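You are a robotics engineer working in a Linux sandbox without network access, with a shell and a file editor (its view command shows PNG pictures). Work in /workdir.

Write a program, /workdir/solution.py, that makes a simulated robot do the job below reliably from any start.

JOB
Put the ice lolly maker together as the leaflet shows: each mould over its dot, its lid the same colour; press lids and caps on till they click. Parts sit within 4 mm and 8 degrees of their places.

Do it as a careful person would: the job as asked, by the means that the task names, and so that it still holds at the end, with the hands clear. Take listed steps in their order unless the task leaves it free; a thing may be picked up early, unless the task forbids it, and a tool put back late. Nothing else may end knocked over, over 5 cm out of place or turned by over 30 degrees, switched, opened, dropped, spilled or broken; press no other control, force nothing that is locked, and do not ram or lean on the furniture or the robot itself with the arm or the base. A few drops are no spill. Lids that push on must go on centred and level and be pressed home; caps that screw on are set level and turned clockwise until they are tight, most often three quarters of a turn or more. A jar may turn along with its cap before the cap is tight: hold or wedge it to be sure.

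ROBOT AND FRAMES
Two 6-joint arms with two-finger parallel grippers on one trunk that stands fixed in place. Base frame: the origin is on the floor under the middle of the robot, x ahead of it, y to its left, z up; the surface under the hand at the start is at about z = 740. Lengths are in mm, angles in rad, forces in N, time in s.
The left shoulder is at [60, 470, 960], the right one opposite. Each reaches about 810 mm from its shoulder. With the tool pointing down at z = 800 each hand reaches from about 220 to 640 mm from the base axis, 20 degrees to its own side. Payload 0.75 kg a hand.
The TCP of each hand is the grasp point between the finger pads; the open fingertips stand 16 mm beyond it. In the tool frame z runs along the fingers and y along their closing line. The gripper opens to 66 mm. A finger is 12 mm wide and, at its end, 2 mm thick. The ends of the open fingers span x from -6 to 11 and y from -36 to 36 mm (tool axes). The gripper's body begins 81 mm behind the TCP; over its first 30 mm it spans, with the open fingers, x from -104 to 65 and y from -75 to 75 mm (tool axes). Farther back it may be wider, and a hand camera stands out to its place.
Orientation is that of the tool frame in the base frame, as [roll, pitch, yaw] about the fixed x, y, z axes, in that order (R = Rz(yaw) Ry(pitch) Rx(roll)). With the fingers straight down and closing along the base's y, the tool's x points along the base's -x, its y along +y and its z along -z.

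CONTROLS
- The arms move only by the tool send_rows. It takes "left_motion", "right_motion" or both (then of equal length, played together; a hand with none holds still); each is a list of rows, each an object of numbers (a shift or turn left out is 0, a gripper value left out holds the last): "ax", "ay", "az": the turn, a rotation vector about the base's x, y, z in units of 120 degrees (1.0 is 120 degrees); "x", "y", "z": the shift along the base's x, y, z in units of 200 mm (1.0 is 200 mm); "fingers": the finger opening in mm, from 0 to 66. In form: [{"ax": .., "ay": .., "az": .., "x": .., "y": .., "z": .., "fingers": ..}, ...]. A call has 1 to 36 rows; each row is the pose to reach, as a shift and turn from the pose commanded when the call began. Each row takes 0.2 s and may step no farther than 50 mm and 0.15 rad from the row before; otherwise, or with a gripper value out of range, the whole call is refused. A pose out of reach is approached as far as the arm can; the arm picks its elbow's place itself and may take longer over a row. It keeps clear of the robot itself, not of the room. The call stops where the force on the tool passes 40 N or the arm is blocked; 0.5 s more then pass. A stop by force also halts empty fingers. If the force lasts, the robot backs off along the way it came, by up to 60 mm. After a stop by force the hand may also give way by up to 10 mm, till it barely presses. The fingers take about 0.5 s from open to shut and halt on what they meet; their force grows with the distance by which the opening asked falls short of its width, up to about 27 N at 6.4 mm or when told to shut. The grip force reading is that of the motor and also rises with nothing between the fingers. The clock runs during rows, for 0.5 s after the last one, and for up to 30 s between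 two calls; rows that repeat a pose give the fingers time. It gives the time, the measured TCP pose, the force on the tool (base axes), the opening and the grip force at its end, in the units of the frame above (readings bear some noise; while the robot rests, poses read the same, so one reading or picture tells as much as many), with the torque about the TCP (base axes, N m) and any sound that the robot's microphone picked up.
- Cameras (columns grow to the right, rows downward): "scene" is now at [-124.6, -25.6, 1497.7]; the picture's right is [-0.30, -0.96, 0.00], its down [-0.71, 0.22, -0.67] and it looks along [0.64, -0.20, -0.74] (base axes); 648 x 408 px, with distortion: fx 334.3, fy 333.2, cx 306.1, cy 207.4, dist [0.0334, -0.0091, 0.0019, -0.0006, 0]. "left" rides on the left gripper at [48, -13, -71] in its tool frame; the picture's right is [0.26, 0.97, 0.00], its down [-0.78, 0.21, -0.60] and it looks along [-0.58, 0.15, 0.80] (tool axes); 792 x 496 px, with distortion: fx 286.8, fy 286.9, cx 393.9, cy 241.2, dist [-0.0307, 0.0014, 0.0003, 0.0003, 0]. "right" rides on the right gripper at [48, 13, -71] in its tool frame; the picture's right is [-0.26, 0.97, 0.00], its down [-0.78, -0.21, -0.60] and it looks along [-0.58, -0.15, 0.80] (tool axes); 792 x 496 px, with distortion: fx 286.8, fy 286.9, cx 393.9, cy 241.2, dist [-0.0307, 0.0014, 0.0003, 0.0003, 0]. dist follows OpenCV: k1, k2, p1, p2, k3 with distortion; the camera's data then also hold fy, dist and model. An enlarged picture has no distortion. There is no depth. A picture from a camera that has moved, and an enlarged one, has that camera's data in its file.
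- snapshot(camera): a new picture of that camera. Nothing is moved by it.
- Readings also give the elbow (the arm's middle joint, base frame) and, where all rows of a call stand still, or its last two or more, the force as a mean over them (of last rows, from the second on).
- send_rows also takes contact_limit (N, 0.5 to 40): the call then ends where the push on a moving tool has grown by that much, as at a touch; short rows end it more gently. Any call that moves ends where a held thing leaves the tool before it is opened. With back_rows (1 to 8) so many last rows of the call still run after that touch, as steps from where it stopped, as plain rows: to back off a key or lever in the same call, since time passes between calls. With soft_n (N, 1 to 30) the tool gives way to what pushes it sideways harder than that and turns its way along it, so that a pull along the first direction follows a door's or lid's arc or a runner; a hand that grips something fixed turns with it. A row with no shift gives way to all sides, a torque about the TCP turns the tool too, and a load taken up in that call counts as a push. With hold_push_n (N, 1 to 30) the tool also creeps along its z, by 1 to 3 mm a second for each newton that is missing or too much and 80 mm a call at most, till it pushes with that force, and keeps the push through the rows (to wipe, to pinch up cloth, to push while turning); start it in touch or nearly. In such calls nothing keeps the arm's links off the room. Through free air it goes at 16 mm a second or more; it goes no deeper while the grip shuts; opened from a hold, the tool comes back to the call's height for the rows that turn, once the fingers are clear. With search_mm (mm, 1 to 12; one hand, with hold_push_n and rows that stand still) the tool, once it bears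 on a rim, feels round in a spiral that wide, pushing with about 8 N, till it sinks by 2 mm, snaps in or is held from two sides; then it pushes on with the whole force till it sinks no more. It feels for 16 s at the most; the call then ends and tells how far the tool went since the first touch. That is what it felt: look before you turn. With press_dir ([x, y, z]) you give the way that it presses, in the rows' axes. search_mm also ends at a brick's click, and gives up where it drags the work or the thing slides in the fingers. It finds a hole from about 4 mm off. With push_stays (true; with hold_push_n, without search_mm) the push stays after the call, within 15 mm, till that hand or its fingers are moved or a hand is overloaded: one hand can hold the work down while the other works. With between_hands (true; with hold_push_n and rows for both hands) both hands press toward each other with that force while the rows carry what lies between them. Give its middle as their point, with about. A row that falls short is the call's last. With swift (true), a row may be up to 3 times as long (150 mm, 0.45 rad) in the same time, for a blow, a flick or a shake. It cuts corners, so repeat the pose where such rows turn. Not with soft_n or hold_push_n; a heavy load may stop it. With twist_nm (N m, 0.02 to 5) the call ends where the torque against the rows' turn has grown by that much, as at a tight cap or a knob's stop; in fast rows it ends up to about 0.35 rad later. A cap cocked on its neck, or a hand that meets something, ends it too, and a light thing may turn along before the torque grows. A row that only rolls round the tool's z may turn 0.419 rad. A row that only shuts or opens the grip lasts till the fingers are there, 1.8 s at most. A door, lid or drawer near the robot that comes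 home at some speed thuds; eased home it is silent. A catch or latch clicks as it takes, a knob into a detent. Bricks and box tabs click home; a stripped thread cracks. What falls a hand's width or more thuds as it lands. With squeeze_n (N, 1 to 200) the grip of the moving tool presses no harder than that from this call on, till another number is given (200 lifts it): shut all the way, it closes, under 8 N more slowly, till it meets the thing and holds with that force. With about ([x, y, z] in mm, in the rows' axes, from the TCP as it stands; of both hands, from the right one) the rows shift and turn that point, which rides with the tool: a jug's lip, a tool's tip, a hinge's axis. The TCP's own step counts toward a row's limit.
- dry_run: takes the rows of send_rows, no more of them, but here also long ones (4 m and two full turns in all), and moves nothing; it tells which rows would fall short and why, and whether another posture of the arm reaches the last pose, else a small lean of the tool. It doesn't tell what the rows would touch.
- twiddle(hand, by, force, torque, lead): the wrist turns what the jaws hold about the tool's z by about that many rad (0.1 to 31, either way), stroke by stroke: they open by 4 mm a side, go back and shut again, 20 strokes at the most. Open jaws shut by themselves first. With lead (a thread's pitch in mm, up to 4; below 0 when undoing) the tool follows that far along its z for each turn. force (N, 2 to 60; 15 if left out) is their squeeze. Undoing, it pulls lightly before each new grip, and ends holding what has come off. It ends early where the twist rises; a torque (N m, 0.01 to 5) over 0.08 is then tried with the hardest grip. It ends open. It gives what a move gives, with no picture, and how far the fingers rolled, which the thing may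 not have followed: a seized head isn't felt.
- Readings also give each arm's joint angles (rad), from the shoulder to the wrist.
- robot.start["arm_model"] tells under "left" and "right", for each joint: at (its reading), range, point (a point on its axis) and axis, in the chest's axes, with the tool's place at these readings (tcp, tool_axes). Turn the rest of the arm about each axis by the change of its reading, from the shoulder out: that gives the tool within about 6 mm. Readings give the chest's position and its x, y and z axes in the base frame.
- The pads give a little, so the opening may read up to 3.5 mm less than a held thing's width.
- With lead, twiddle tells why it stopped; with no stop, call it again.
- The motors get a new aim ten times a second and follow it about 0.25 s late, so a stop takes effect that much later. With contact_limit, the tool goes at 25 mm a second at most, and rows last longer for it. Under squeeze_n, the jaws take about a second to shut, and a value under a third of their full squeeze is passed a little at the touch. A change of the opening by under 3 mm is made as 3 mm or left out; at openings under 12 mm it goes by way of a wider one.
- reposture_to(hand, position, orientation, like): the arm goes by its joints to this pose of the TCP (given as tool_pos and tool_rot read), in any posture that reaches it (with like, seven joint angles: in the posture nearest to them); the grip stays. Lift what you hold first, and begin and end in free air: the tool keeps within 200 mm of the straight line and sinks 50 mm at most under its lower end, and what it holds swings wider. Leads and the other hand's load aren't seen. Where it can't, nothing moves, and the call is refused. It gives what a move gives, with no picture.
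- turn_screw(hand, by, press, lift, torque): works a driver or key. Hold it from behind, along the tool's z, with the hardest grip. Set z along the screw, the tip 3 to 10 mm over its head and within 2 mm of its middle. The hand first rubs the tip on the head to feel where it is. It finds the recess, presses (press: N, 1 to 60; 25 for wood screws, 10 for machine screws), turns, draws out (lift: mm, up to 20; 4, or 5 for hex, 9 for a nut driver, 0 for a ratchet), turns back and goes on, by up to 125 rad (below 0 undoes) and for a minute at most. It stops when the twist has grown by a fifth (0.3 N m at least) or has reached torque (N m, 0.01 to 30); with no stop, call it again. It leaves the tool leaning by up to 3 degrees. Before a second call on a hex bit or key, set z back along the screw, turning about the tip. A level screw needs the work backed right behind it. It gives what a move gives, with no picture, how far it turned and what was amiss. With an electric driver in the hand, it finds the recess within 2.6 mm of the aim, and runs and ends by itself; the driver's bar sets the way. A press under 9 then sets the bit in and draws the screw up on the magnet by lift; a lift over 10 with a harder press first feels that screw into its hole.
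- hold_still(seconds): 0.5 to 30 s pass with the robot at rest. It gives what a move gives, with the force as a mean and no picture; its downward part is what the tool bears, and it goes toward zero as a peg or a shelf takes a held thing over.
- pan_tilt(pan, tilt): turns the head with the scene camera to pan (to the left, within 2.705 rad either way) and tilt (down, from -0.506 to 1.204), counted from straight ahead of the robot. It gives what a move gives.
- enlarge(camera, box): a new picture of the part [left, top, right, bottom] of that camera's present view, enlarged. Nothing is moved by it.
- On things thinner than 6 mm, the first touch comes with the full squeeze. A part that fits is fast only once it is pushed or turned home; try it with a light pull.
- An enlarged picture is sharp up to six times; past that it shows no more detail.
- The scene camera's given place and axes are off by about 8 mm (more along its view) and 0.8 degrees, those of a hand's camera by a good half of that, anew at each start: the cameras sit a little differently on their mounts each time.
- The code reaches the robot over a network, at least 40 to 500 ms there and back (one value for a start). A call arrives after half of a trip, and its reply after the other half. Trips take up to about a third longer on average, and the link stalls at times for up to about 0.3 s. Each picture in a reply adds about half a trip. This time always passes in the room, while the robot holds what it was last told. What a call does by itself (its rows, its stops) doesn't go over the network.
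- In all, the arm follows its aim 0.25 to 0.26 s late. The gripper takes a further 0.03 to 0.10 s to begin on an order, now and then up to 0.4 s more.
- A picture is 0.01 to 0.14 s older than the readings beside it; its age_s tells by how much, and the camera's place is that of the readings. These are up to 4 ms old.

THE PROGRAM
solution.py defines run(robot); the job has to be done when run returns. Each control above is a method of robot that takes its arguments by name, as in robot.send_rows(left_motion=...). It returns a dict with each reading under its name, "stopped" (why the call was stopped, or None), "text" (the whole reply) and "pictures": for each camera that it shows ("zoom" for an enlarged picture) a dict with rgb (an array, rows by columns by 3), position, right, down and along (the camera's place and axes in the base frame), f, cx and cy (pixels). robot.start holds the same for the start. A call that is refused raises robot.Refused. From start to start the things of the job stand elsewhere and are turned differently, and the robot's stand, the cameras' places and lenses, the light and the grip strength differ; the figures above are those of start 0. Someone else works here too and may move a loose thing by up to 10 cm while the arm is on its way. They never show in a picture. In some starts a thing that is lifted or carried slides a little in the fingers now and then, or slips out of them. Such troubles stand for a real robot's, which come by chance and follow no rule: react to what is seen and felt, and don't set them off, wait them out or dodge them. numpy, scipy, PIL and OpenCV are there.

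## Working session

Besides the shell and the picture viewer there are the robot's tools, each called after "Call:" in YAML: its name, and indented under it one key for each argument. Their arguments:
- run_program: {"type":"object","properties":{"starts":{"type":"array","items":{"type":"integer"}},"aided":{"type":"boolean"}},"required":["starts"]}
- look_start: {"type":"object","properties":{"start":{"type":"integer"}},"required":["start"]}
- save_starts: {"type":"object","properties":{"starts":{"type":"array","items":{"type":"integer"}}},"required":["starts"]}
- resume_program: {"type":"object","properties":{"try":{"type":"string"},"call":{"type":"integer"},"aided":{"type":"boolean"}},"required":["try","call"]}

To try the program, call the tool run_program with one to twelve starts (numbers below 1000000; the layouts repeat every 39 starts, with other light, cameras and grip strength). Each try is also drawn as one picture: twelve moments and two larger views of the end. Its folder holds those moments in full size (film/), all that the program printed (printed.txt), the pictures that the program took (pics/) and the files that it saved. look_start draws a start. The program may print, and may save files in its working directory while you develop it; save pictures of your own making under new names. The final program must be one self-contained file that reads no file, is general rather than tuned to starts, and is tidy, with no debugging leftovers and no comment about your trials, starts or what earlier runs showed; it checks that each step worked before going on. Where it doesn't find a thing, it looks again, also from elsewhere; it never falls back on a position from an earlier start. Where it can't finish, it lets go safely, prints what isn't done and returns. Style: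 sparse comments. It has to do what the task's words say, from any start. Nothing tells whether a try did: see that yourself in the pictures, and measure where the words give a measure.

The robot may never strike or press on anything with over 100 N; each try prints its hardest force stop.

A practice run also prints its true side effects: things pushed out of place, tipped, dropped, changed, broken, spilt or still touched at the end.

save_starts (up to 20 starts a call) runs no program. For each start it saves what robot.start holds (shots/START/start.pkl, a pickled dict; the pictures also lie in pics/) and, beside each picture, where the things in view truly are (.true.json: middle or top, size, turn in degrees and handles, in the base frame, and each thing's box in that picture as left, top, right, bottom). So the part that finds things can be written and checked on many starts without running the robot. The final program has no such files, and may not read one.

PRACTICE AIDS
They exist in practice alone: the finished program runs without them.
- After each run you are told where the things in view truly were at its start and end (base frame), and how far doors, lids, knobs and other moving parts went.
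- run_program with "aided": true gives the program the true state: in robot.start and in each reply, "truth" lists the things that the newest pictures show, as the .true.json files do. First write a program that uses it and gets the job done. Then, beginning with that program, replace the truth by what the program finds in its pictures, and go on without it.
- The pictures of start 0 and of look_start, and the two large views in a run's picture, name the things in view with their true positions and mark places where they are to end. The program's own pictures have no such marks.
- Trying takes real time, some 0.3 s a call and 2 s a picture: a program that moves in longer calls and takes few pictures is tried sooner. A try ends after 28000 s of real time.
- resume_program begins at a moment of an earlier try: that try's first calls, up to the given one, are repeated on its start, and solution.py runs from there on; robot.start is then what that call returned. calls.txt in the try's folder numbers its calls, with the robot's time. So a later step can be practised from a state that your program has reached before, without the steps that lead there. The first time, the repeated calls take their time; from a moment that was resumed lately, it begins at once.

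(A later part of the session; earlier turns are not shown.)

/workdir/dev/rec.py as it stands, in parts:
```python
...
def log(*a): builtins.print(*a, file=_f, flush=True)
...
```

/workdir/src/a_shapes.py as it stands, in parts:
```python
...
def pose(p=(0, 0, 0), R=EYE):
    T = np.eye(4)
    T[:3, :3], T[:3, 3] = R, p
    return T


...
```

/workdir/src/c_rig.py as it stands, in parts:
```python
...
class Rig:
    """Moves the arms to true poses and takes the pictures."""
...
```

```bash
cd /workdir; sed -n 300,600p src/e_job.py
```

```text
        loose = [p for p in dict.fromkeys(p for seat in stage for p in seat.parts) if p.known and not p.seat]
        supply = np.mean([self.resting(part)[:3, 3] for part in loose], axis=0)
        seats, moves = sorted(stage, key=lambda s: -norm(self.goal(s)[:3, 3] - supply)), []
        for k, seat in enumerate(seats):
            parts = [part for part in loose if part in seat.parts and not seat.part]
            moves += [move(part, self.resting(part), seat, 0) for part in parts]
            if parts and cheapest(moves)[0] > 4:
                nearer = seats[k + 1:] if parts[0].slender else []
                moves += [move(s.part, self.resting(s.part), seat, 1) for s in nearer if s.part]
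                fallen = any(lean(self.resting(part)) > 1 for part in parts)
                for stop in [s for s in nearer if not s.part] + self.spare_seats(parts[0], fallen):
                    onward = move(parts[0], self.goal(stop), seat, 2)[0]
                    moves += [move(part, self.resting(part), stop, onward) for part in parts]
            if parts and cheapest(moves)[0] < 7:
                break
        if cheapest(moves)[0] == np.inf:
            raise Trouble(f"no hand reaches the {loose[0].name} and its place")
        return cheapest(moves)

    def handiest(self, part):
        """The arm and the tool pose that take hold of the part most easily."""
        T = self.resting(part)
        _, tool, arm = min(((*self.planner.carry(arm, part, T, T, (20, 20)), arm) for arm in self.world.arms),
                           key=lambda move: move[0])
        if tool is None:
            raise Trouble(f"no hand reaches the {part.name}")
        return arm, tool

    def examine(self, part):
        """Tells from close by how a part stands or lies."""
        arm, tool = self.handiest(part)
        middle = apply(self.world.pose(part), part.middle)
        self.travel(arm, raised(tool, 70), fingers=66)
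        view, part.known = self.rig.hand_view(arm), False
        self.look(view)
        self.world.find(view, part, np.repeat(middle[:2], 2) + [-30, 30, -30, 30], True)

    def pick(self, arm, part, tool, seat):
        world, rig, grip = self.world, self.rig, inverse(self.resting(part)) @ tool
        how, over = handling(part, grip), self.overlap(part, tool)
        band = min(how.band, 1.8) if lean(self.resting(part)) > 1 else how.band
        self.planner.shunned.append((arm, tool))
        back = min((self.floor(arm) - tool[2, 3]) / -tool[2, 2], 130)
        self.travel(arm, pose([*(tool[:2, 3] - back * tool[:2, 2]), self.floor(arm)], tool[:3, :3]), fingers=how.opening)
        self.check(arm, part)
        self.travel(arm, raised(self.resting(part) @ grip, over + 9))
        self.check(arm, part)
        self.settle(arm, raised(self.resting(part) @ grip, over + 4), PADS, 2.5, 8, 2)
        miss = self.settle(arm, self.resting(part) @ grip, PADS, 1.3, band, 5)
        if norm(miss[:2]) > 3.5 or abs(miss[2]) > band + 2:
            raise Trouble(f"the fingers don't get round the {part.name}")
        self.check(arm, part)
        rig.grip(arm, 0)
        if abs(arm.opening - how.width) > 3.2:
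            rig.grip(arm, how.opening)
            raise Trouble(f"the fingers didn't close on the {part.name}")
        origin = part.seat or Seat([part], part.parent, part.T if part.parent else self.resting(part))
        part.unseat()
        world.put(part, arm, *world.gripped(part, arm))
        arm.held, arm.span, part.places, self.tries = part, arm.opening, [origin, seat], 0
        self.lift(arm, 32)
        if origin.holder is world.rack:
            world.loosen(world.rack, [2, 2, 0], [0, 0, 0.02])
        elif origin.holder:
            self.jostled()
        self.planner.shunned.pop()

    def inspect(self, arm, seat, twice):
        """Looks at where the held part goes, and tells whether the part itself was made out."""
        world, part = self.world, arm.held
        under = [seat.holder] + seat.holder.holders() + world.posts * part.flat if seat.holder else []
        views = [self.rig.hand_view(arm)]
        found = self.look(views[0], under).intersection(under) or not under
        if found and not twice and world.fit_held(views, part, 0.73):
            return True
        views.append(self.close_up(part, *under[:1]))
        if not self.look(views[1], under).intersection(under) and not found:
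            raise Trouble(f"the {seat.holder.name} isn't seen where it should be")
        return (world.fit_held(views, part, 0.68) or world.fit_held(views, part, 0.55, True)
                or world.fit_held(views[:1], part, 0.55, True))

    def sits(self, part, seat):
        T = inverse(self.goal(seat)) @ self.world.pose(part)
        if part.flat:
            ends = apply(T, np.outer(SOCKET_X, EYE[0]))
            return norm(T[:2, 3]) < 3.5 and np.abs(ends[:, 1]).max() < 5 and ends[:, 2].max() < 6 and lean(T) < 8 * DEG
        miss = apply(T, UP * seat.depth) - UP * seat.depth
        return norm(miss[:2]) < 3.5 and miss[2] < seat.reach and lean(T) < 8 * DEG

    def best_tool(self, arm, seat):
        """The cost and the tool pose for putting the held part into that seat."""
        grip = self.world.relative(arm, arm.held)
        return self.planner.best_turn(arm, arm.held, self.goal(seat), grip, seat.depth + 12)[::-1]

    def place(self, arm, seat):
        world, rig, part = self.world, self.rig, arm.held
        forces = HANDLING[part.kind].forces if seat.holder else (0, 0, 0)

        def afresh():
            cost, tool = self.best_tool(arm, seat)
            if cost == np.inf:
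                raise Trouble(f"the {part.name} can't be brought to its place in this grip")
            return tool

        def aim(twice):
            if not self.inspect(arm, seat, twice) and seat.holder:
                raise Trouble(f"the {part.name} isn't made out in the fingers")
            like = self.tool_for(arm, self.goal(seat), tool)
            like = like if gap(like, tool)[1] < 6 * DEG else afresh()
            return raised(like, max(0, TABLE + 1 - tip_height(like)))

        tool = afresh()
        self.travel(arm, raised(tool, max(self.ceiling() + 20 * part.flat - self.goal(seat)[2, 3], seat.depth + 20)))
        tool = aim(False)
        for attempt, offset in enumerate([(0, 0), (0, 0), (1.5, 0), (-1.5, 0), (0, 1.5), (0, -1.5)]):
            for _ in range(3):
                rig.line(arm, [self.within_reach(arm, raised(tool, seat.depth + 10))])
                tool, before = aim(part.slender or part.flat or attempt > 0), tool
                if gap(tool, before)[1] < 3 * DEG:
                    break
            goal, foot = nudge(tool, np.r_[offset, 0, 0, 0, 0]), world.relative(part, arm)[:3, 3]
            rig.clicked = False
            self.settle(arm, raised(goal, seat.depth + 4.5), foot, 1.0, 3.2, 4)
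            left = self.sink(arm, goal, foot, seat.depth, forces)
            rig.creep(arm, world.pose(arm), foot, 0)
            self.jostled()
            if rig.clicked and seat.snaps or not seat.holder and (left < seat.reach or attempt > 1):
                return self.release(arm, seat)
            if left < seat.reach and (self.sits(part, seat) if self.inspect(arm, seat, part.slender)
                                      else attempt > 1 and left > -2):
                return self.release(arm, seat)
            self.lift(arm, seat.depth + 10 - left)
            self.jostled()
            if left < seat.depth - 8 or seat.snaps:
                tool = aim(True)
        self.planner.shunned.append((arm, tool))
        raise Trouble(f"the {part.name} doesn't go into its place")

    def release(self, arm, seat):
        world, part = self.world, arm.held
        T, over = seat.T.copy(), self.overlap(part, world.pose(arm))
        if not seat.holder:
            T[:2, 3] = world.pose(part)[:2, 3]
        opening, arm.held = handling(part, world.relative(arm, part)).opening, None
        self.rig.grip(arm, opening)
        tilt = 0.03 if lean(T) > 0.03 else 0.002
        world.put(part, seat.holder, T, [2, 2, 0.3], [tilt, tilt, max(tilt, 0.02 * part.flat)], part.middle)
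        seat.take(part)
        seat.unclicked, seat.presses = seat.snaps and not self.rig.clicked, 0
        self.jostled()
        self.lift(arm, over + 14)
        if not self.sees(arm, part):
            part.known = False
            raise Trouble(f"the {part.name} isn't seen where it was put")

    def set_down(self, arm):
        """Puts the held part back where it came from, or else on the table."""
        part = arm.held
        spare = sorted(self.spare_seats(part, True), key=lambda s: self.best_tool(arm, s)[0] + 5 * lean(s.T))
        for seat in part.places[:1] + spare[:2]:
            try:
                return self.place(arm, seat)
            except Trouble:
                if not arm.held:
                    raise
        raise Trouble(f"the {part.name} can't be set down")

    def jostled(self):
        """After a touch, the base may have slid and what sits in it may have shifted within its play."""
        self.world.loosen(self.world.base, [2, 2, 0], [0, 0, 0.01])
        for seat in self.seats:
            if seat.filled and seat.part.flat:
                self.world.put(seat.part, seat.holder, seat.T, [0.8, 0.8, 0.3], [0.005, 0.003, 0.005])
            elif seat.filled:
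                tilt, rise = 0.01 if seat.snaps and not seat.unclicked else 0.02, 1.5 * seat.unclicked
                self.world.put(seat.part, seat.holder, raised(seat.T, rise), [0.4, 0.4, 0.4 + rise], [tilt, tilt, 0],
                               UP * seat.depth / 2)

    def press(self, seat):
        """Presses a lid or cap with the fingertips until it clicks."""
        world, rig, part = self.world, self.rig, seat.part
        height, opening = (17.0, 0) if part.kind == "cap" else (11.4, 27)
        arm, tool = self.handiest(part)
        corner = np.array([2.5 + 6 * min(1, -tool[2, 0] / 0.1), 0, 16])

        def aim():
            middle = world.pose(part)[:2, 3]
            return pose([*middle, self.goal(seat)[2, 3] + height] - tool[:3, :3] @ corner, tool[:3, :3])

        self.planner.shunned.append((arm, tool))
        self.travel(arm, raised(aim(), 22), fingers=HANDLING[part.kind].opening)
        self.check(arm, part)
        rig.grip(arm, opening)
        rig.clicked = False
        self.settle(arm, raised(aim(), 8), corner, 1.0, 3, 4)
        self.sink(arm, aim(), corner, 0, (12, 12, 32))
        seat.unclicked, seat.presses = not rig.clicked, seat.presses + 1
        rig.creep(arm, world.pose(arm), corner, 0)
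        self.lift(arm, 25)
        self.jostled()
        if not self.sees(arm, part):
            part.known = False
        if seat.unclicked or not part.known:
            raise Trouble(f"the {part.name} isn't home")
        self.planner.shunned.pop()

    def advance(self):
        """Takes the next step; with all done, it checks the work. True once that is borne out."""
        stage = next((stage for stage in self.stages if any(seat.due for seat in stage)), None)
        if not stage:
            return self.review()
        arm = next((arm for arm in self.world.arms if arm.held), None)
        for seat in stage:
            for part in seat.parts + [seat.holder] + seat.holder.holders():
                if not part.known:
                    raise Trouble(f"the {part.name} isn't found")
            if seat.part and seat.due and not arm:
                return self.press(seat)
        if not arm:
            _, tool, arm, part, seat = self.choose(stage)
            self.pick(arm, part, tool, seat)
        self.tries += 1
        return self.set_down(arm) if self.tries > 2 else self.place(arm, arm.held.places[1])

    def review(self):
        world, parts = self.world, [seat.part for seat in self.seats]
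        for arm in world.arms:
            self.park(arm)
        doubtful = set(parts) - self.look(self.close_up(*parts), parts + [world.base])
        for arm in world.arms:
            if doubtful:
                x, y = world.pose(world.base)[:2, 3]
                self.travel(arm, pose([x - 120, y - 90 * arm.sign, self.floor(arm)], tool_axes(0.5 * arm.sign, 0.1)))
                doubtful -= self.look(self.rig.hand_view(arm), parts + [world.base])
        for part in doubtful:
            part.known = False
        if doubtful:
            raise Trouble("not all parts are seen in their places")
        return True

    def recover(self):
        lost = self.survey()
        self.sweep()
        for part in lost:
            if self.begun and part.known and part.fallen and not part.parent:
                self.examine(part)

    def persist(self, step, *arguments):
        """Tries a step, and after any trouble looks over the table and tries again."""
        for left in range(6, -1, -1):
            try:
                if left < 6:
                    self.recover()
                return step(*arguments)
            except Trouble as trouble:
                print(f"Trouble: {trouble}.")
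                if not left:
                    raise

    def prepare(self):
        if not self.world.head.known:
            self.survey()
        if not self.world.base.known:
            raise Trouble("the base isn't found")
        self.calibrate()
        self.sweep()
        self.begun = True

    def assemble(self):
        self.persist(self.prepare)
        for _ in range(4 * len(self.seats)):
            if self.persist(self.advance):
                break

    def withdraw(self):
        """Puts back what is still held, and takes the hands away."""
        for arm in self.world.arms:
            with contextlib.suppress(Trouble):
                if arm.held:
                    self.set_down(arm)
            with contextlib.suppress(Trouble):
                self.park(arm)


def run(robot):
    job = Job(robot)
    with contextlib.suppress(Trouble):
        job.assemble()
    job.withdraw()
    undone = [f"{seat.parts[0].name} on the {seat.holder.name}" for seat in job.seats
              if not seat.filled or seat.unclicked]
    print("Not done: " + ", ".join(undone) if undone else "The lolly maker is put together.")
```

```bash
cd /workdir; cat dev/trace.py dev/short.py dev/build.sh dev/sum.sh dev/ov.py dev/ed.py dev/rec.py
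```

```text
def azt(T):
    z=T[:3,2];y=T[:3,1];return f'az{np.arctan2(-y[0],y[1])/DEG:.0f} tilt{np.arccos(np.clip(-z[2],-1,1))/DEG:.0f}'
def where(w,p):
    T=w.pose(p);a=T[:3,2]
    return p.name+(f'{apply(T,p.middle).round().astype(int).tolist()}'+(f'L{lean(T)/DEG:.0f}h{np.arctan2(a[1],a[0])/DEG:.0f}' if lean(T)>.03 else '')+(f'in {p.parent.name}' if p.parent else '') if p.known else ' MISSING')
_run=run
def run(robot):
    rec=Recorder(robot);t0=time.time()
    def wrap(cls,name,fn):
        old=getattr(cls,name);setattr(cls,name,lambda s,*a,**k:fn(old,s,*a,**k))
    shares={};every=[]
    def sight(old,s,view,body,*a):
        r=old(s,view,body,*a);shares[body]=r;every.append(r);return r
    wrap(World,'sight',sight)
    def overlay(w,view,parts,tag=''):
        view.T=w.pose(view.camera)
        im=np.clip(view.image*1.15,0,255).astype(np.uint8)[...,::-1].copy();others=[(p,w.pose(p)) for p in w.parts if p.known]
        k=2 if im.shape[1]<1000 else 1
        im=cv2.resize(im,None,fx=k,fy=k,interpolation=cv2.INTER_LINEAR)
        for p,ok in parts:
            for u in view.project(w.outline(view,p,[o for o in others if o[0] is not p])[0]): cv2.circle(im,tuple(int(c) for c in ((u+.5)*k-.5).round()),1,(255,0,255) if ok else(0,255,255),-1)
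        os.makedirs('ov',exist_ok=True);cv2.imwrite(f'ov/{rec.n:04d}{tag}.jpg',im,[1,85])
    def look(old,s,view,wanted=()):
        w=s.world;ref=view.camera.parent;shares.clear()
        before={p:(inverse(w.pose(view.camera))@w.pose(p)) for p in wanted}
        seen=old(s,view,wanted);view.T=w.pose(view.camera)
        def shift(p):
            c=UP*p.height/2;return norm(apply(inverse(view.T)@w.pose(p),c)-apply(before[p],c))
        f=lambda x:'-' if x is None else f'{x:.2f}'
        log(f'  [{rec.n}] look',ref.name if ref else 'head',' '.join(f'{p.name}={f(shares.get(p))}{"" if p in seen else "X"}/d{shift(p):.1f}'+(f'/L{lean(w.pose(p))/DEG:.0f}' if lean(w.pose(p))>.03 else '') for p in wanted),'|',' '.join(f'{p.name[:1]}{p.kind[:2]}:{x:.1f}' for p,x in shares.items() if x is not None and p not in wanted and x<.55 and p.kind!='fingers'))
        overlay(w,view,[(p,p in seen) for p,x in shares.items() if x is not None and p.kind!='fingers' and p.known])
        return seen
    wrap(Worker,'look',look)
    def regain(old,s,view,part):
        a=shares.get(part);T=s.pose(part);r=old(s,view,part);g=gap(T,s.pose(part));log(f'  [{rec.n}] REGAIN',part.name,f'{a:.2f}',r,f'{g[0]:.1f}mm {g[1]/DEG:.1f}deg');return r
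    wrap(World,'regain',regain)
    def held(old,s,views,part,*args):
        T=s.relative(part,part.parent);every.clear();r=old(s,views,part,*args);U=s.relative(part,part.parent);d=norm((T-U)[:3,3]);a=np.arccos(min(1,T[:3,2]@U[:3,2]))/DEG
        log(f'  [{rec.n}]','look held' if r and d<2.5 and a<3 and len(every)<=2 else 'HELD',part.name,r,args,np.array(every[-len(views):] if len(every)<3 else [],float),f'd{d:.1f} {a:.1f}deg lean {lean(s.pose(part))/DEG:.1f}')
        for k,v in enumerate(views): overlay(s,v,[(part,r)],f'h{k}')
        return r
    wrap(World,'fit_held',held)
    def sits(old,s,part,seat):
        r=old(s,part,seat);T=s.world.pose(part);log(f'  [{rec.n}]','look sits' if r else 'NOT SITTING',(apply(T,UP*seat.depth)-apply(s.goal(seat),UP*seat.depth)).round(1),f'{lean(T)/DEG:.1f}');return r
    wrap(Job,'sits',sits)
    def search(old,s,view,area):
        m=s.missing();old(s,view,area)
        if m:
            log(f'  [{rec.n}] search',' '.join(where(s.world,p) for p in m));overlay(s.world,view,[(p,1) for p in s.world.parts if p.known],'s')
    wrap(Worker,'search',search)
    def settle(old,s,arm,goal,*a):
        n=rec.n;m=old(s,arm,goal,*a);log(f'  [{rec.n}] settle',rec.n-n,m.round(1),f'{gap(s.world.pose(arm),goal)[1]/DEG:.1f}deg');return m
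    wrap(Worker,'settle',settle)
    track=[None]
    def creep(old,s,arm,goal,point,push=None):
        r=old(s,arm,goal,point,push)
        if track[0]:
            g,out=track[0];d=apply(s.world.pose(arm),point)-apply(g,point);out.append(f'p{push}:{d[2]:.1f}({d[0]:.0f},{d[1]:.0f})F{arm.force[2]:.0f}'+'*'*s.clicked)
        return r
    wrap(Rig,'creep',creep)
    def sink(old,s,arm,goal,*a):
        track[0]=(goal,[])
        try: return old(s,arm,goal,*a)
        finally: log(f'  [{rec.n}] sink',' '.join(track[0][1]));track[0]=None
    wrap(Worker,'sink',sink)
    def choose(old,s,stage):
        t=time.process_time();c,tool,arm,part,seat=r=old(s,stage);log(f'[{rec.n}] {part.name} at',s.world.pose(part)[:2,3].round(),'->',seat.holder.name if seat.holder else 'RELAY',seat.T[:2,3].round(),f'L{lean(seat.T)/DEG:.0f}',arm.name,f"cost {c:.1f}",azt(tool),(inverse(s.world.pose(part))@tool)[0,3].round()*part.flat,f'cpu {time.process_time()-t:.1f} real {time.time()-t0:.0f}');return r
    wrap(Job,'choose',choose)
    def examine(old,s,p):
        old(s,p);log(f'[{rec.n}] EXAMINE',where(s.world,p))
    wrap(Job,'examine',examine)
    def find(old,s,view,part,area,fallen):
        t=time.process_time();every.clear();r=old(s,view,part,area,fallen)
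        if fallen: log(f'  [{rec.n}] find',where(s,part),np.array(every,float),f'cpu {time.process_time()-t:.0f}');overlay(s,view,[(part,1)]*r,'f')
        return r
    wrap(World,'find',find)
    def press(old,s,seat):
        log(f'[{rec.n}] press',seat.part.name);return old(s,seat)
    wrap(Job,'press',press)
    def release(old,s,arm,seat):
        p=arm.held;log(f'  [{rec.n}] release',azt(s.world.pose(arm)),'opening',arm.opening,'span',arm.span);return old(s,arm,seat)
    wrap(Job,'release',release)
    def call(old,s,control,**k):
        r=old(s,control,**k)
        extra=[l[:150] for l in r['text'].split('\n') if control=='send_rows' and l and not l.startswith(('time_s','left','right_','right joints','chest','head pan','stops so far','heard: snap'))]
        if r.get('stopped') or extra or r.get('heard') not in(None,'snap'): log(f'  [{rec.n}] !!',r.get('stopped'),r.get('heard'),extra)
        return r
    wrap(Rig,'call',call)
    oi=Trouble.__init__
    Trouble.__init__=lambda s,*a:(oi(s,*a),log(f'[{rec.n}] TROUBLE',*a))[0]
    try: _run(rec)
    except Exception: log(traceback.format_exc());print('EXC',traceback.format_exc()[-300:])
    log(f'[{rec.n}] END real {time.time()-t0:.0f} cpu {time.process_time():.0f}')
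_init=Job.__init__
def _short(s,robot):
    _init(s,robot);s.stages=s.stages[:NST];s.seats=[x for st in s.stages for x in st]
Job.__init__=_short
NST=2
#!/bin/bash
# usage: build.sh letters tail...
cd /workdir; L=$1; shift
for f in src/[$L]_*.py "$@"; do cat $f; echo; echo; done | sed -e :a -e '/^\n*$/{$d;N;ba' -e '}' > solution.py
python3 -c "import ast;ast.parse(open('solution.py').read())"
#!/bin/bash
# anomalies of runs
for d in /workdir/runs/$1*/; do echo "== $(basename $d)"; grep -E "TROUBLE|REGAIN|HELD|NOT SIT|EXAMINE|RELAY|MISSING|!!|END|Error|File|cost ([4-9]|[1-9][0-9])\." $d/log.txt | cut -c1-${2:-170} | head -${3:-40}; done
import sys,glob,cv2,re
sys.path.insert(0,'/workdir/dev')
from mont import mont
run=glob.glob('/workdir/runs/'+sys.argv[1]+'*')[0];box=[int(x) for x in sys.argv[2].split(',')];cols=int(sys.argv[3]);ims=[]
for n in sys.argv[4:]:
    im=cv2.imread(sorted(glob.glob(run+'/ov/'+re.sub(r"^\d+",lambda m:m[0].zfill(4),n)+'*'))[0])[...,::-1]
    if len(box)>=4: im=im[box[1]:box[3],box[0]:box[2]]
    im=im.copy();cv2.putText(im,n,(30,25),0,.8,(255,255,0),2);ims.append(im)
mont(ims,'/workdir/v/a.png',cols,min(1.5,1500/cols/ims[0].shape[1]))
def sub(f,a,b):
    f='/workdir/'+(f if '/' in f else {'a':'src/a_shapes.py','b':'src/b_world.py','c':'src/c_rig.py','d':'src/d_plan.py','e':'src/e_job.py'}[f])
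    s=open(f).read();assert s.count(a)==1,(f,s.count(a),a);open(f,'w').write(s.replace(a,b))
def cut(f,a,b,new):
    f='/workdir/'+(f if '/' in f else {'a':'src/a_shapes.py','b':'src/b_world.py','c':'src/c_rig.py','d':'src/d_plan.py','e':'src/e_job.py'}[f])
    s=open(f).read();assert s.count(a)==1,(f,s.count(a),a);i=s.index(a);j=s.index(b,i+1) if b else len(s);open(f,'w').write(s[:i]+new+s[j:])
# ---- dev recorder
import pickle, time, builtins, traceback, os
np.set_printoptions(precision=2, suppress=True, linewidth=220)
_f = open("log.txt", "w")
def log(*a): builtins.print(*a, file=_f, flush=True)
class Recorder:
    def __init__(s, robot):
        s.r = robot; s.start = robot.start; s.Refused = robot.Refused; s.n = 0
        s.f = open("calls.pkl", "wb"); s.dump("start", {}, robot.start)
    def dump(s, name, k, r):
        r = dict(r)
        if r.get("pictures"):
            r["pictures"] = {c: {**{a: b for a, b in p.items() if a != "rgb"}} for c, p in r["pictures"].items()}
        pickle.dump((s.n, name, k, r), s.f); s.f.flush()
    def __getattr__(s, name):
        def call(**k):
            r = getattr(s.r, name)(**k); s.n += 1; s.dump(name, k, r); s.last = r
            return r
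        return call
```

```bash
cd /workdir; grep -h -B2 -A3 "slipped" runs/*/log.txt | cut -c1-260 | head -40
cat > dev/drop.py <<'EOF'
# practice only: opens the fingers once for each kind, to exercise the recovery
_todo=['post','plate','cap','mould','lid','stick'];_rng=[None];_count={}
_send=Rig.send
def _dropping(s,arm,aims,fingers=None,**o):
    if _rng[0] is None: _rng[0]=np.random.default_rng(int(abs(s.robot.start['left_tool_pos'][0])*10))
    p=arm.held
    if p and p.kind in _todo and fingers is None:
        _count[p.kind]=_count.get(p.kind,0)+1
        if _count[p.kind]==2 or _rng[0].random()<.5:
            _todo.remove(p.kind);n=len(aims) if _count[p.kind]==1 else max(1,int(len(aims)*_rng[0].uniform(.1,.6)))
            _send(s,arm,aims[:n]);log('DROP',p.name,'at',s.world.pose(p)[:3,3].round())
            _send(s,arm,[aims[n-1]]*3,fingers=min(66,arm.span+14))
            return _send(s,arm,[aims[n-1]]*2,fingers=0)
    return _send(s,arm,aims,fingers,**o)
Rig.send=_dropping
EOF
dev/build.sh abcde dev/rec.py dev/drop.py dev/trace.py
```

```text
  [156] look right plate=0.92/d0.5 | 
  [159] !! stopped in row 5 (right hand): the held thing left the tool; the commanded pose is now the measured one None ['stopped in row 5 (right hand): the held thing left the tool; the commanded pose is now the measured one']
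[159] TROUBLE the plate slipped out of the fingers
  [166] search plate MISSING
  [166] search plate MISSING
  [166] look head stick=0.90/d0.1 stick=0.87/d0.1 stick=0.89/d0.1 stick=0.87/d0.1 | 
--
  [90] look right plate=0.91/d0.3 | 
  [93] !! stopped in row 9 (right hand): the held thing left the tool; the commanded pose is now the measured one None ['stopped in row 9 (right hand): the held thing left the tool; the commanded pose is now the measured one']
[93] TROUBLE the plate slipped out of the fingers
  [100] search plate[590, -162]
  [100] look head stick=0.69/d0.2 stick=0.92/d0.2 stick=0.72/d0.2 stick=0.76/d0.2 | 
[100] plate at [ 590. -162.] -> base [0. 0.] right cost 2.1 az109 tilt19 cpu 1.2 real 235
--
  [116] look left plate=0.97/d0.1 | 
  [118] !! stopped in row 5 (left hand): the held thing left the tool; the commanded pose is now the measured one None ['stopped in row 5 (left hand): the held thing left the tool; the commanded pose is now the measured one']
[118] TROUBLE the plate slipped out of the fingers
  [126] search plate[583, 22]
  [126] look head stick=0.85/d0.0 stick=0.94/d0.1 stick=0.94/d0.0 stick=0.82/d0.1 | 
[126] plate at [583.  22.] -> base [0. 0.] right cost 4.8 az1 tilt18 -112.0 cpu 2.3 real 298
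```

Call:
run_program:
  starts: [80,83,85,87]
  aided: true

```text
start 80: the program ran to its end; ended at 90 s after 39 calls; force stops 0; side effects: none; picture: runs/022_start80/film.png
truly, at the start (base frame, mm): lolly stand base middle [471.0, -11.0, 754.0], turned -100.0 degrees; mould plate middle [603.0, -8.0, 757.0], turned -87.0 degrees; stand post middle [477.0, -249.0, 793.0], turned -74.0 degrees; stand post middle [525.0, -234.0, 793.0], turned -74.0 degrees; red lolly mould middle [548.0, 226.0, 784.0], turned 29.0 degrees; lolly stick middle [489.0, -292.0, 795.0], turned -74.0 degrees; yellow lolly mould middle [429.0, 333.0, 784.0], turned -2.0 degrees; lolly stick middle [502.0, -335.0, 795.0], turned -74.0 degrees; green lolly mould middle [582.0, 307.0, 784.0], turned 178.0 degrees; lolly stick middle [537.0, -278.0, 795.0], turned -74.0 degrees; blue lolly mould middle [348.0, 136.0, 784.0], turned -88.0 degrees; lolly stick middle [550.0, -321.0, 795.0], turned -74.0 degrees; post cap middle [363.0, 60.0, 748.0], turned 39.0 degrees; post cap middle [376.0, 14.0, 748.0], turned 13.0 degrees; red mould lid middle [320.0, -213.0, 750.0], turned -144.0 degrees; yellow mould lid middle [683.0, -206.0, 750.0], turned 8.0 degrees
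truly, at the end (base frame, mm): lolly stand base middle [471.0, -11.0, 754.0], turned -100.0 degrees; mould plate middle [603.0, -8.0, 757.0], turned -86.0 degrees; stand post middle [531.0, -161.0, 749.0], turned -136.0 degrees; stand post middle [524.0, -235.0, 793.0], turned -73.0 degrees; red lolly mould middle [548.0, 226.0, 784.0], turned 29.0 degrees; lolly stick middle [489.0, -292.0, 795.0], turned -73.0 degrees; yellow lolly mould middle [429.0, 333.0, 784.0], turned -2.0 degrees; lolly stick middle [502.0, -335.0, 795.0], turned -73.0 degrees; green lolly mould middle [582.0, 307.0, 784.0], turned 178.0 degrees; lolly stick middle [536.0, -278.0, 795.0], turned -73.0 degrees; blue lolly mould middle [348.0, 136.0, 784.0], turned -88.0 degrees; lolly stick middle [550.0, -321.0, 795.0], turned -73.0 degrees; post cap middle [363.0, 60.0, 748.0], turned 39.0 degrees; post cap middle [376.0, 14.0, 748.0], turned 13.0 degrees; red mould lid middle [320.0, -213.0, 750.0], turned -144.0 degrees; yellow mould lid middle [683.0, -206.0, 750.0], turned 8.0 degrees
Trouble: the post slipped out of the fingers.
EXC t),np.array(every,float),f'cpu {time.process_time()-t:.0f}');overlay(s,view,[(part,1)]*r,'f')
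                                                                                                                              ~~~~~~~~~~^~
TypeError: can't multiply sequence by non-int of type 'numpy.bool'

start 83: the program ran to its end; ended at 217 s after 114 calls; force stops 0; side effects: none; picture: runs/022_start83/film.png
truly, at the start (base frame, mm): lolly stand base middle [427.0, -113.0, 754.0], turned -90.0 degrees; mould plate middle [549.0, -149.0, 757.0], turned -99.0 degrees; stand post middle [409.0, -346.0, 793.0], turned -65.0 degrees; stand post middle [455.0, -325.0, 793.0], turned -65.0 degrees; red lolly mould middle [291.0, 40.0, 784.0], turned 114.0 degrees; lolly stick middle [428.0, -387.0, 795.0], turned -65.0 degrees; yellow lolly mould middle [553.0, 67.0, 784.0], turned -66.0 degrees; lolly stick middle [447.0, -428.0, 795.0], turned -65.0 degrees; green lolly mould middle [616.0, 231.0, 784.0], turned -94.0 degrees; lolly stick middle [474.0, -366.0, 795.0], turned -65.0 degrees; blue lolly mould middle [413.0, 80.0, 784.0], turned 133.0 degrees; lolly stick middle [493.0, -407.0, 795.0], turned -65.0 degrees; post cap middle [334.0, -53.0, 748.0], turned -45.0 degrees; post cap middle [352.0, 103.0, 748.0], turned 109.0 degrees; red mould lid middle [299.0, -412.0, 750.0], turned -146.0 degrees; yellow mould lid middle [615.0, -428.0, 750.0], turned 111.0 degrees
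truly, at the end (base frame, mm): lolly stand base middle [427.0, -113.0, 754.0], turned -90.0 degrees; mould plate middle [538.0, -150.0, 757.0], turned -96.0 degrees; stand post middle [427.0, 2.0, 796.0], turned 16.0 degrees; stand post middle [427.0, -228.0, 796.0], turned 0.0 degrees; red lolly mould middle [291.0, 40.0, 784.0], turned 114.0 degrees; lolly stick middle [427.0, -387.0, 795.0], turned -64.0 degrees; yellow lolly mould middle [553.0, 67.0, 784.0], turned -66.0 degrees; lolly stick middle [446.0, -428.0, 795.0], turned -64.0 degrees; green lolly mould middle [616.0, 231.0, 784.0], turned -94.0 degrees; lolly stick middle [472.0, -365.0, 795.0], turned -64.0 degrees; blue lolly mould middle [413.0, 80.0, 784.0], turned 133.0 degrees; lolly stick middle [491.0, -406.0, 795.0], turned -64.0 degrees; post cap middle [334.0, -53.0, 748.0], turned -45.0 degrees; post cap middle [352.0, 103.0, 748.0], turned 109.0 degrees; red mould lid middle [299.0, -412.0, 750.0], turned -146.0 degrees; yellow mould lid middle [615.0, -428.0, 750.0], turned 111.0 degrees
Trouble: the plate slipped out of the fingers.
EXC t),np.array(every,float),f'cpu {time.process_time()-t:.0f}');overlay(s,view,[(part,1)]*r,'f')
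                                                                                                                              ~~~~~~~~~~^~
TypeError: can't multiply sequence by non-int of type 'numpy.bool'

start 85: the program ran to its end; ended at 221 s after 130 calls; force stops 0; side effects: none; picture: runs/022_start85/film.png
truly, at the start (base frame, mm): lolly stand base middle [477.0, 16.0, 754.0], turned -93.0 degrees; mould plate middle [597.0, 32.0, 757.0], turned -79.0 degrees; stand post middle [527.0, -185.0, 793.0], turned -93.0 degrees; stand post middle [577.0, -187.0, 793.0], turned -93.0 degrees; red lolly mould middle [496.0, 330.0, 784.0], turned 114.0 degrees; lolly stick middle [525.0, -230.0, 795.0], turned -93.0 degrees; yellow lolly mould middle [497.0, 251.0, 784.0], turned -23.0 degrees; lolly stick middle [523.0, -275.0, 795.0], turned -93.0 degrees; green lolly mould middle [331.0, 157.0, 784.0], turned -145.0 degrees; lolly stick middle [575.0, -232.0, 795.0], turned -93.0 degrees; blue lolly mould middle [345.0, 289.0, 784.0], turned -54.0 degrees; lolly stick middle [573.0, -277.0, 795.0], turned -93.0 degrees; post cap middle [427.0, 256.0, 748.0], turned 166.0 degrees; post cap middle [364.0, 86.0, 748.0], turned -99.0 degrees; red mould lid middle [419.0, -273.0, 750.0], turned 162.0 degrees; yellow mould lid middle [323.0, -176.0, 750.0], turned 45.0 degrees
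truly, at the end (base frame, mm): lolly stand base middle [477.0, 15.0, 754.0], turned -93.0 degrees; mould plate middle [577.0, 26.0, 757.0], turned -82.0 degrees; stand post middle [483.0, 130.0, 796.0], turned 59.0 degrees; stand post middle [472.0, -100.0, 796.0], turned -129.0 degrees; red lolly mould middle [496.0, 330.0, 784.0], turned 114.0 degrees; lolly stick middle [523.0, -233.0, 795.0], turned -91.0 degrees; yellow lolly mould middle [497.0, 251.0, 784.0], turned -23.0 degrees; lolly stick middle [522.0, -278.0, 795.0], turned -91.0 degrees; green lolly mould middle [331.0, 157.0, 784.0], turned -145.0 degrees; lolly stick middle [573.0, -234.0, 795.0], turned -91.0 degrees; blue lolly mould middle [345.0, 289.0, 784.0], turned -54.0 degrees; lolly stick middle [572.0, -279.0, 795.0], turned -91.0 degrees; post cap middle [427.0, 256.0, 748.0], turned 166.0 degrees; post cap middle [364.0, 86.0, 748.0], turned -99.0 degrees; red mould lid middle [419.0, -273.0, 750.0], turned 162.0 degrees; yellow mould lid middle [323.0, -176.0, 750.0], turned 45.0 degrees
Trouble: the post slipped out of the fingers.
Trouble: the plate slipped out of the fingers.
EXC t),np.array(every,float),f'cpu {time.process_time()-t:.0f}');overlay(s,view,[(part,1)]*r,'f')
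                                                                                                                              ~~~~~~~~~~^~
TypeError: can't multiply sequence by non-int of type 'numpy.bool'

start 87: the program ran to its end; ended at 86 s after 40 calls; force stops 0; side effects: none; picture: runs/022_start87/film.png
truly, at the start (base frame, mm): lolly stand base middle [434.0, -1.0, 754.0], turned -93.0 degrees; mould plate middle [547.0, 7.0, 757.0], turned -90.0 degrees; stand post middle [497.0, -190.0, 793.0], turned -95.0 degrees; stand post middle [547.0, -194.0, 793.0], turned -95.0 degrees; red lolly mould middle [491.0, 234.0, 784.0], turned -59.0 degrees; lolly stick middle [494.0, -235.0, 795.0], turned -95.0 degrees; yellow lolly mould middle [307.0, 171.0, 784.0], turned -23.0 degrees; lolly stick middle [490.0, -280.0, 795.0], turned -95.0 degrees; green lolly mould middle [282.0, 276.0, 784.0], turned 53.0 degrees; lolly stick middle [543.0, -239.0, 795.0], turned -95.0 degrees; blue lolly mould middle [287.0, 86.0, 784.0], turned -87.0 degrees; lolly stick middle [540.0, -284.0, 795.0], turned -95.0 degrees; post cap middle [321.0, -72.0, 748.0], turned -63.0 degrees; post cap middle [420.0, -178.0, 748.0], turned -165.0 degrees; red mould lid middle [524.0, -353.0, 750.0], turned -57.0 degrees; yellow mould lid middle [409.0, -287.0, 750.0], turned 73.0 degrees
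truly, at the end (base frame, mm): lolly stand base middle [434.0, -1.0, 754.0], turned -93.0 degrees; mould plate middle [547.0, 7.0, 757.0], turned -90.0 degrees; stand post middle [504.0, -67.0, 749.0], turned -2.0 degrees; stand post middle [547.0, -194.0, 793.0], turned -95.0 degrees; red lolly mould middle [491.0, 234.0, 784.0], turned -59.0 degrees; lolly stick middle [494.0, -235.0, 795.0], turned -95.0 degrees; yellow lolly mould middle [307.0, 171.0, 784.0], turned -23.0 degrees; lolly stick middle [490.0, -280.0, 795.0], turned -95.0 degrees; green lolly mould middle [282.0, 276.0, 784.0], turned 53.0 degrees; lolly stick middle [543.0, -239.0, 795.0], turned -95.0 degrees; blue lolly mould middle [287.0, 86.0, 784.0], turned -87.0 degrees; lolly stick middle [540.0, -284.0, 795.0], turned -95.0 degrees; post cap middle [321.0, -72.0, 748.0], turned -63.0 degrees; post cap middle [420.0, -178.0, 748.0], turned -165.0 degrees; red mould lid middle [524.0, -353.0, 750.0], turned -57.0 degrees; yellow mould lid middle [409.0, -287.0, 750.0], turned 73.0 degrees
Trouble: the post slipped out of the fingers.
EXC t),np.array(every,float),f'cpu {time.process_time()-t:.0f}');overlay(s,view,[(part,1)]*r,'f')
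                                                                                                                              ~~~~~~~~~~^~
TypeError: can't multiply sequence by non-int of type 'numpy.bool'
```

```bash
cd /workdir; sed -i 's/\[(part,1)\]\*r/[(part,1)]*int(r)/' dev/trace.py; dev/build.sh abcde dev/rec.py dev/drop.py dev/trace.py; grep -hE "DROP|find|search|TROUB" runs/022*/log.txt | cut -c1-200 | head -40
```

```text
  [10] search red mould[555, 233, 784] yellow mould[436, 341, 784] green mould[590, 315, 784] blue mould[354, 142, 784] base[478, -4, 746] plate[609, -1, 758] rack[520, -278, 753] red lid[325, -206, 7
DROP post at [ 489. -105.  876.]
[32] TROUBLE the post slipped out of the fingers
  [39] find post[535, -157, 749]L90h-46 [0.76 0.95 0.63 0.56 0.26] cpu 3
    self.search(view, AREA)
  File "solution.py", line 1833, in search
  File "solution.py", line 1230, in search
    if not part.known and world.find(view, part, area, self.begun):
  File "solution.py", line 1860, in find
    if fallen: log(f'  [{rec.n}] find',where(s,part),np.array(every,float),f'cpu {time.process_time()-t:.0f}');overlay(s,view,[(part,1)]*r,'f')
  [10] search red mould[283, 47, 784] yellow mould[545, 75, 784] green mould[608, 240, 784] blue mould[405, 87, 784] base[419, -106, 746] plate[541, -141, 758] rack[445, -369, 753] red lid[293, -405, 
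  [10] search cap MISSING
  [23] search cap MISSING
  [25] search cap MISSING
  [27] search cap[733, -174, 749]
DROP post at [ 405. -341.  781.]
DROP plate at [ 542. -146.  781.]
[107] TROUBLE the plate slipped out of the fingers
  [114] find plate[532, -148, 758] [0.98 0.23 0.17 0.63 0.14 0.98 0.38 0.19 0.28 0.15] cpu 3
    self.search(view, AREA)
  File "solution.py", line 1833, in search
  File "solution.py", line 1230, in search
    if not part.known and world.find(view, part, area, self.begun):
  File "solution.py", line 1860, in find
    if fallen: log(f'  [{rec.n}] find',where(s,part),np.array(every,float),f'cpu {time.process_time()-t:.0f}');overlay(s,view,[(part,1)]*r,'f')
  [10] search red mould[500, 328, 784] yellow mould[501, 250, 784] green mould[335, 156, 784] blue mould[348, 287, 784] base[480, 14, 746] plate[600, 30, 758] rack[553, -233, 753] red lid[422, -275, 7
DROP post at [ 530. -190.  847.]
[34] TROUBLE the post slipped out of the fingers
  [41] search post[529, -192, 793]in rack
DROP plate at [578.  29. 917.]
[123] TROUBLE the plate slipped out of the fingers
  [130] find plate[579, 23, 758] [0.98 0.63 0.4  0.46 0.25 0.98 0.63 0.4  0.37 0.18] cpu 3
    self.search(view, AREA)
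  File "solution.py", line 1833, in search
  File "solution.py", line 1230, in search
    if not part.known and world.find(view, part, area, self.begun):
  File "solution.py", line 1860, in find
    if fallen: log(f'  [{rec.n}] find',where(s,part),np.array(every,float),f'cpu {time.process_time()-t:.0f}');overlay(s,view,[(part,1)]*r,'f')
  [10] search red mould[500, 236, 784] yellow mould[316, 173, 784] green mould[291, 278, 784] blue mould[295, 89, 784] base[442, 1, 746] plate[555, 8, 757] rack[526, -235, 753] red lid[531, -351, 750]
DROP post at [ 503. -173.  882.]
```

Call:
run_program:
  starts: [80,83,85,87]
  aided: true

```text
start 80: the program ran to its end; ended at 365 s after 201 calls; force stops 0; side effects: none; picture: runs/023_start80/film.png
truly, at the start (base frame, mm): lolly stand base middle [471.0, -11.0, 754.0], turned -100.0 degrees; mould plate middle [603.0, -8.0, 757.0], turned -87.0 degrees; stand post middle [477.0, -249.0, 793.0], turned -74.0 degrees; stand post middle [525.0, -234.0, 793.0], turned -74.0 degrees; red lolly mould middle [548.0, 226.0, 784.0], turned 29.0 degrees; lolly stick middle [489.0, -292.0, 795.0], turned -74.0 degrees; yellow lolly mould middle [429.0, 333.0, 784.0], turned -2.0 degrees; lolly stick middle [502.0, -335.0, 795.0], turned -74.0 degrees; green lolly mould middle [582.0, 307.0, 784.0], turned 178.0 degrees; lolly stick middle [537.0, -278.0, 795.0], turned -74.0 degrees; blue lolly mould middle [348.0, 136.0, 784.0], turned -88.0 degrees; lolly stick middle [550.0, -321.0, 795.0], turned -74.0 degrees; post cap middle [363.0, 60.0, 748.0], turned 39.0 degrees; post cap middle [376.0, 14.0, 748.0], turned 13.0 degrees; red mould lid middle [320.0, -213.0, 750.0], turned -144.0 degrees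; yellow mould lid middle [683.0, -206.0, 750.0], turned 8.0 degrees
truly, at the end (base frame, mm): lolly stand base middle [469.0, -16.0, 754.0], turned -99.0 degrees; mould plate middle [602.0, -8.0, 757.0], turned -87.0 degrees; stand post middle [574.0, -235.0, 749.0], turned -127.0 degrees; stand post middle [486.0, 98.0, 796.0], turned 31.0 degrees; red lolly mould middle [548.0, 226.0, 784.0], turned 29.0 degrees; lolly stick middle [487.0, -294.0, 795.0], turned -71.0 degrees; yellow lolly mould middle [429.0, 333.0, 784.0], turned -2.0 degrees; lolly stick middle [501.0, -337.0, 795.0], turned -71.0 degrees; green lolly mould middle [582.0, 307.0, 784.0], turned 178.0 degrees; lolly stick middle [534.0, -280.0, 795.0], turned -73.0 degrees; blue lolly mould middle [348.0, 136.0, 784.0], turned -88.0 degrees; lolly stick middle [549.0, -321.0, 795.0], turned -71.0 degrees; post cap middle [363.0, 60.0, 748.0], turned 39.0 degrees; post cap middle [376.0, 14.0, 748.0], turned 13.0 degrees; red mould lid middle [320.0, -213.0, 750.0], turned -144.0 degrees; yellow mould lid middle [683.0, -206.0, 750.0], turned 8.0 degrees
Trouble: the post slipped out of the fingers.
Trouble: the fingers don't get round the post.
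Trouble: the fingers don't get round the post.
Trouble: the fingers don't get round the post.
Trouble: the fingers don't get round the post.
Trouble: the fingers don't get round the post.
Trouble: the fingers don't get round the post.
Trouble: the fingers don't get round the post.
Not done: post on the base, plate on the base, cap on the plate, cap on the plate, red mould on the plate, yellow mould on the plate, green mould on the plate, blue mould on the plate, red lid on the red mould, yellow lid on the yellow mould, green lid on the green mould, blue lid on the blue mould, stick on the red lid, stick on the yellow lid, stick on the green lid, stick on the blue lid

start 83: the program ran to its end; ended at 416 s after 186 calls; force stops 7, the hardest at 42 N; side effects: none; picture: runs/023_start83/film.png
truly, at the start (base frame, mm): lolly stand base middle [427.0, -113.0, 754.0], turned -90.0 degrees; mould plate middle [549.0, -149.0, 757.0], turned -99.0 degrees; stand post middle [409.0, -346.0, 793.0], turned -65.0 degrees; stand post middle [455.0, -325.0, 793.0], turned -65.0 degrees; red lolly mould middle [291.0, 40.0, 784.0], turned 114.0 degrees; lolly stick middle [428.0, -387.0, 795.0], turned -65.0 degrees; yellow lolly mould middle [553.0, 67.0, 784.0], turned -66.0 degrees; lolly stick middle [447.0, -428.0, 795.0], turned -65.0 degrees; green lolly mould middle [616.0, 231.0, 784.0], turned -94.0 degrees; lolly stick middle [474.0, -366.0, 795.0], turned -65.0 degrees; blue lolly mould middle [413.0, 80.0, 784.0], turned 133.0 degrees; lolly stick middle [493.0, -407.0, 795.0], turned -65.0 degrees; post cap middle [334.0, -53.0, 748.0], turned -45.0 degrees; post cap middle [352.0, 103.0, 748.0], turned 109.0 degrees; red mould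 lid middle [299.0, -412.0, 750.0], turned -146.0 degrees; yellow mould lid middle [615.0, -428.0, 750.0], turned 111.0 degrees
truly, at the end (base frame, mm): lolly stand base middle [427.0, -113.0, 754.0], turned -90.0 degrees; mould plate middle [549.0, -149.0, 757.0], turned -99.0 degrees; stand post middle [328.0, -392.0, 749.0], turned -126.0 degrees; stand post middle [427.0, 3.0, 796.0], turned 11.0 degrees; red lolly mould middle [291.0, 40.0, 784.0], turned 114.0 degrees; lolly stick middle [426.0, -389.0, 795.0], turned -63.0 degrees; yellow lolly mould middle [553.0, 67.0, 784.0], turned -66.0 degrees; lolly stick middle [446.0, -429.0, 795.0], turned -63.0 degrees; green lolly mould middle [616.0, 231.0, 784.0], turned -94.0 degrees; lolly stick middle [471.0, -366.0, 795.0], turned -63.0 degrees; blue lolly mould middle [413.0, 80.0, 784.0], turned 133.0 degrees; lolly stick middle [491.0, -406.0, 795.0], turned -63.0 degrees; post cap middle [334.0, -53.0, 748.0], turned -45.0 degrees; post cap middle [352.0, 103.0, 748.0], turned 109.0 degrees; red mould lid middle [305.0, -414.0, 750.0], turned -145.0 degrees; yellow mould lid middle [615.0, -428.0, 750.0], turned 111.0 degrees
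Trouble: the post slipped out of the fingers.
Trouble: the fingers don't get round the post.
Trouble: the fingers don't get round the post.
Trouble: the fingers don't get round the post.
Trouble: the fingers don't get round the post.
Trouble: the fingers don't get round the post.
Trouble: the fingers don't get round the post.
Trouble: the fingers don't get round the post.
Not done: post on the base, plate on the base, cap on the plate, cap on the plate, red mould on the plate, yellow mould on the plate, green mould on the plate, blue mould on the plate, red lid on the red mould, yellow lid on the yellow mould, green lid on the green mould, blue lid on the blue mould, stick on the red lid, stick on the yellow lid, stick on the green lid, stick on the blue lid

start 85: the program ran to its end; ended at 1282 s after 831 calls; force stops 0; side effects: none; picture: runs/023_start85/film.png
truly, at the start (base frame, mm): lolly stand base middle [477.0, 16.0, 754.0], turned -93.0 degrees; mould plate middle [597.0, 32.0, 757.0], turned -79.0 degrees; stand post middle [527.0, -185.0, 793.0], turned -93.0 degrees; stand post middle [577.0, -187.0, 793.0], turned -93.0 degrees; red lolly mould middle [496.0, 330.0, 784.0], turned 114.0 degrees; lolly stick middle [525.0, -230.0, 795.0], turned -93.0 degrees; yellow lolly mould middle [497.0, 251.0, 784.0], turned -23.0 degrees; lolly stick middle [523.0, -275.0, 795.0], turned -93.0 degrees; green lolly mould middle [331.0, 157.0, 784.0], turned -145.0 degrees; lolly stick middle [575.0, -232.0, 795.0], turned -93.0 degrees; blue lolly mould middle [345.0, 289.0, 784.0], turned -54.0 degrees; lolly stick middle [573.0, -277.0, 795.0], turned -93.0 degrees; post cap middle [427.0, 256.0, 748.0], turned 166.0 degrees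; post cap middle [364.0, 86.0, 748.0], turned -99.0 degrees; red mould lid middle [419.0, -273.0, 750.0], turned 162.0 degrees; yellow mould lid middle [323.0, -176.0, 750.0], turned 45.0 degrees
truly, at the end (base frame, mm): lolly stand base middle [478.0, 16.0, 754.0], turned -93.0 degrees; mould plate middle [477.0, 17.0, 827.0], turned -93.0 degrees; stand post middle [484.0, 131.0, 796.0], turned -11.0 degrees; stand post middle [471.0, -99.0, 796.0], turned -129.0 degrees; red lolly mould middle [481.0, 88.0, 805.0], turned 82.0 degrees; lolly stick middle [472.0, -55.0, 849.0], turned -67.0 degrees; yellow lolly mould middle [479.0, 41.0, 805.0], turned -40.0 degrees; lolly stick middle [475.0, -8.0, 849.0], turned -30.0 degrees; green lolly mould middle [475.0, -8.0, 805.0], turned -97.0 degrees; lolly stick middle [479.0, 42.0, 849.0], turned -29.0 degrees; blue lolly mould middle [472.0, -55.0, 805.0], turned -71.0 degrees; lolly stick middle [481.0, 88.0, 849.0], turned -130.0 degrees; post cap middle [484.0, 131.0, 840.0], turned 42.0 degrees; post cap middle [471.0, -99.0, 840.0], turned -128.0 degrees; red mould lid middle [481.0, 88.0, 850.0], turned 173.0 degrees; yellow mould lid middle [479.0, 41.0, 850.0], turned 148.0 degrees
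Trouble: the post slipped out of the fingers.
Trouble: the plate slipped out of the fingers.
Trouble: the cap slipped out of the fingers.
Trouble: the blue mould slipped out of the fingers.
Trouble: the fingers don't get round the blue mould.
Trouble: the red lid slipped out of the fingers.
Trouble: the red lid isn't seen where it should be.
Trouble: the stick slipped out of the fingers.
The lolly maker is put together.

start 87: the program ran to its end; ended at 846 s after 503 calls; force stops 0; side effects: none; picture: runs/023_start87/film.png
truly, at the start (base frame, mm): lolly stand base middle [434.0, -1.0, 754.0], turned -93.0 degrees; mould plate middle [547.0, 7.0, 757.0], turned -90.0 degrees; stand post middle [497.0, -190.0, 793.0], turned -95.0 degrees; stand post middle [547.0, -194.0, 793.0], turned -95.0 degrees; red lolly mould middle [491.0, 234.0, 784.0], turned -59.0 degrees; lolly stick middle [494.0, -235.0, 795.0], turned -95.0 degrees; yellow lolly mould middle [307.0, 171.0, 784.0], turned -23.0 degrees; lolly stick middle [490.0, -280.0, 795.0], turned -95.0 degrees; green lolly mould middle [282.0, 276.0, 784.0], turned 53.0 degrees; lolly stick middle [543.0, -239.0, 795.0], turned -95.0 degrees; blue lolly mould middle [287.0, 86.0, 784.0], turned -87.0 degrees; lolly stick middle [540.0, -284.0, 795.0], turned -95.0 degrees; post cap middle [321.0, -72.0, 748.0], turned -63.0 degrees; post cap middle [420.0, -178.0, 748.0], turned -165.0 degrees; red mould lid middle [524.0, -353.0, 750.0], turned -57.0 degrees; yellow mould lid middle [409.0, -287.0, 750.0], turned 73.0 degrees
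truly, at the end (base frame, mm): lolly stand base middle [433.0, -1.0, 754.0], turned -94.0 degrees; mould plate middle [434.0, -1.0, 827.0], turned -94.0 degrees; stand post middle [426.0, -116.0, 796.0], turned 117.0 degrees; stand post middle [441.0, 114.0, 796.0], turned 0.0 degrees; red lolly mould middle [438.0, 71.0, 805.0], turned -79.0 degrees; lolly stick middle [493.0, -237.0, 795.0], turned -94.0 degrees; yellow lolly mould middle [435.0, 24.0, 805.0], turned 7.0 degrees; lolly stick middle [490.0, -282.0, 795.0], turned -94.0 degrees; green lolly mould middle [432.0, -24.0, 805.0], turned 102.0 degrees; lolly stick middle [543.0, -241.0, 795.0], turned -94.0 degrees; blue lolly mould middle [221.0, 110.0, 756.0], turned -98.0 degrees; lolly stick middle [540.0, -286.0, 795.0], turned -94.0 degrees; post cap middle [441.0, 114.0, 840.0], turned -83.0 degrees; post cap middle [426.0, -116.0, 840.0], turned 144.0 degrees; red mould lid middle [524.0, -353.0, 750.0], turned -57.0 degrees; yellow mould lid middle [409.0, -287.0, 750.0], turned 73.0 degrees
Trouble: the post slipped out of the fingers.
Trouble: the plate slipped out of the fingers.
Trouble: the cap slipped out of the fingers.
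Trouble: the blue mould slipped out of the fingers.
Trouble: the blue mould isn't found.
Trouble: the left hand was stopped on its way.
Trouble: the left hand was stopped on its way.
Trouble: the left hand was stopped on its way.
Trouble: the left hand was stopped on its way.
Trouble: the left hand was stopped on its way.
Trouble: the left hand was stopped on its way.
Trouble: the left hand was stopped on its way.
Trouble: the left hand was stopped on its way.
Not done: blue mould on the plate, red lid on the red mould, yellow lid on the yellow mould, green lid on the green mould, blue lid on the blue mould, stick on the red lid, stick on the yellow lid, stick on the green lid, stick on the blue lid
```

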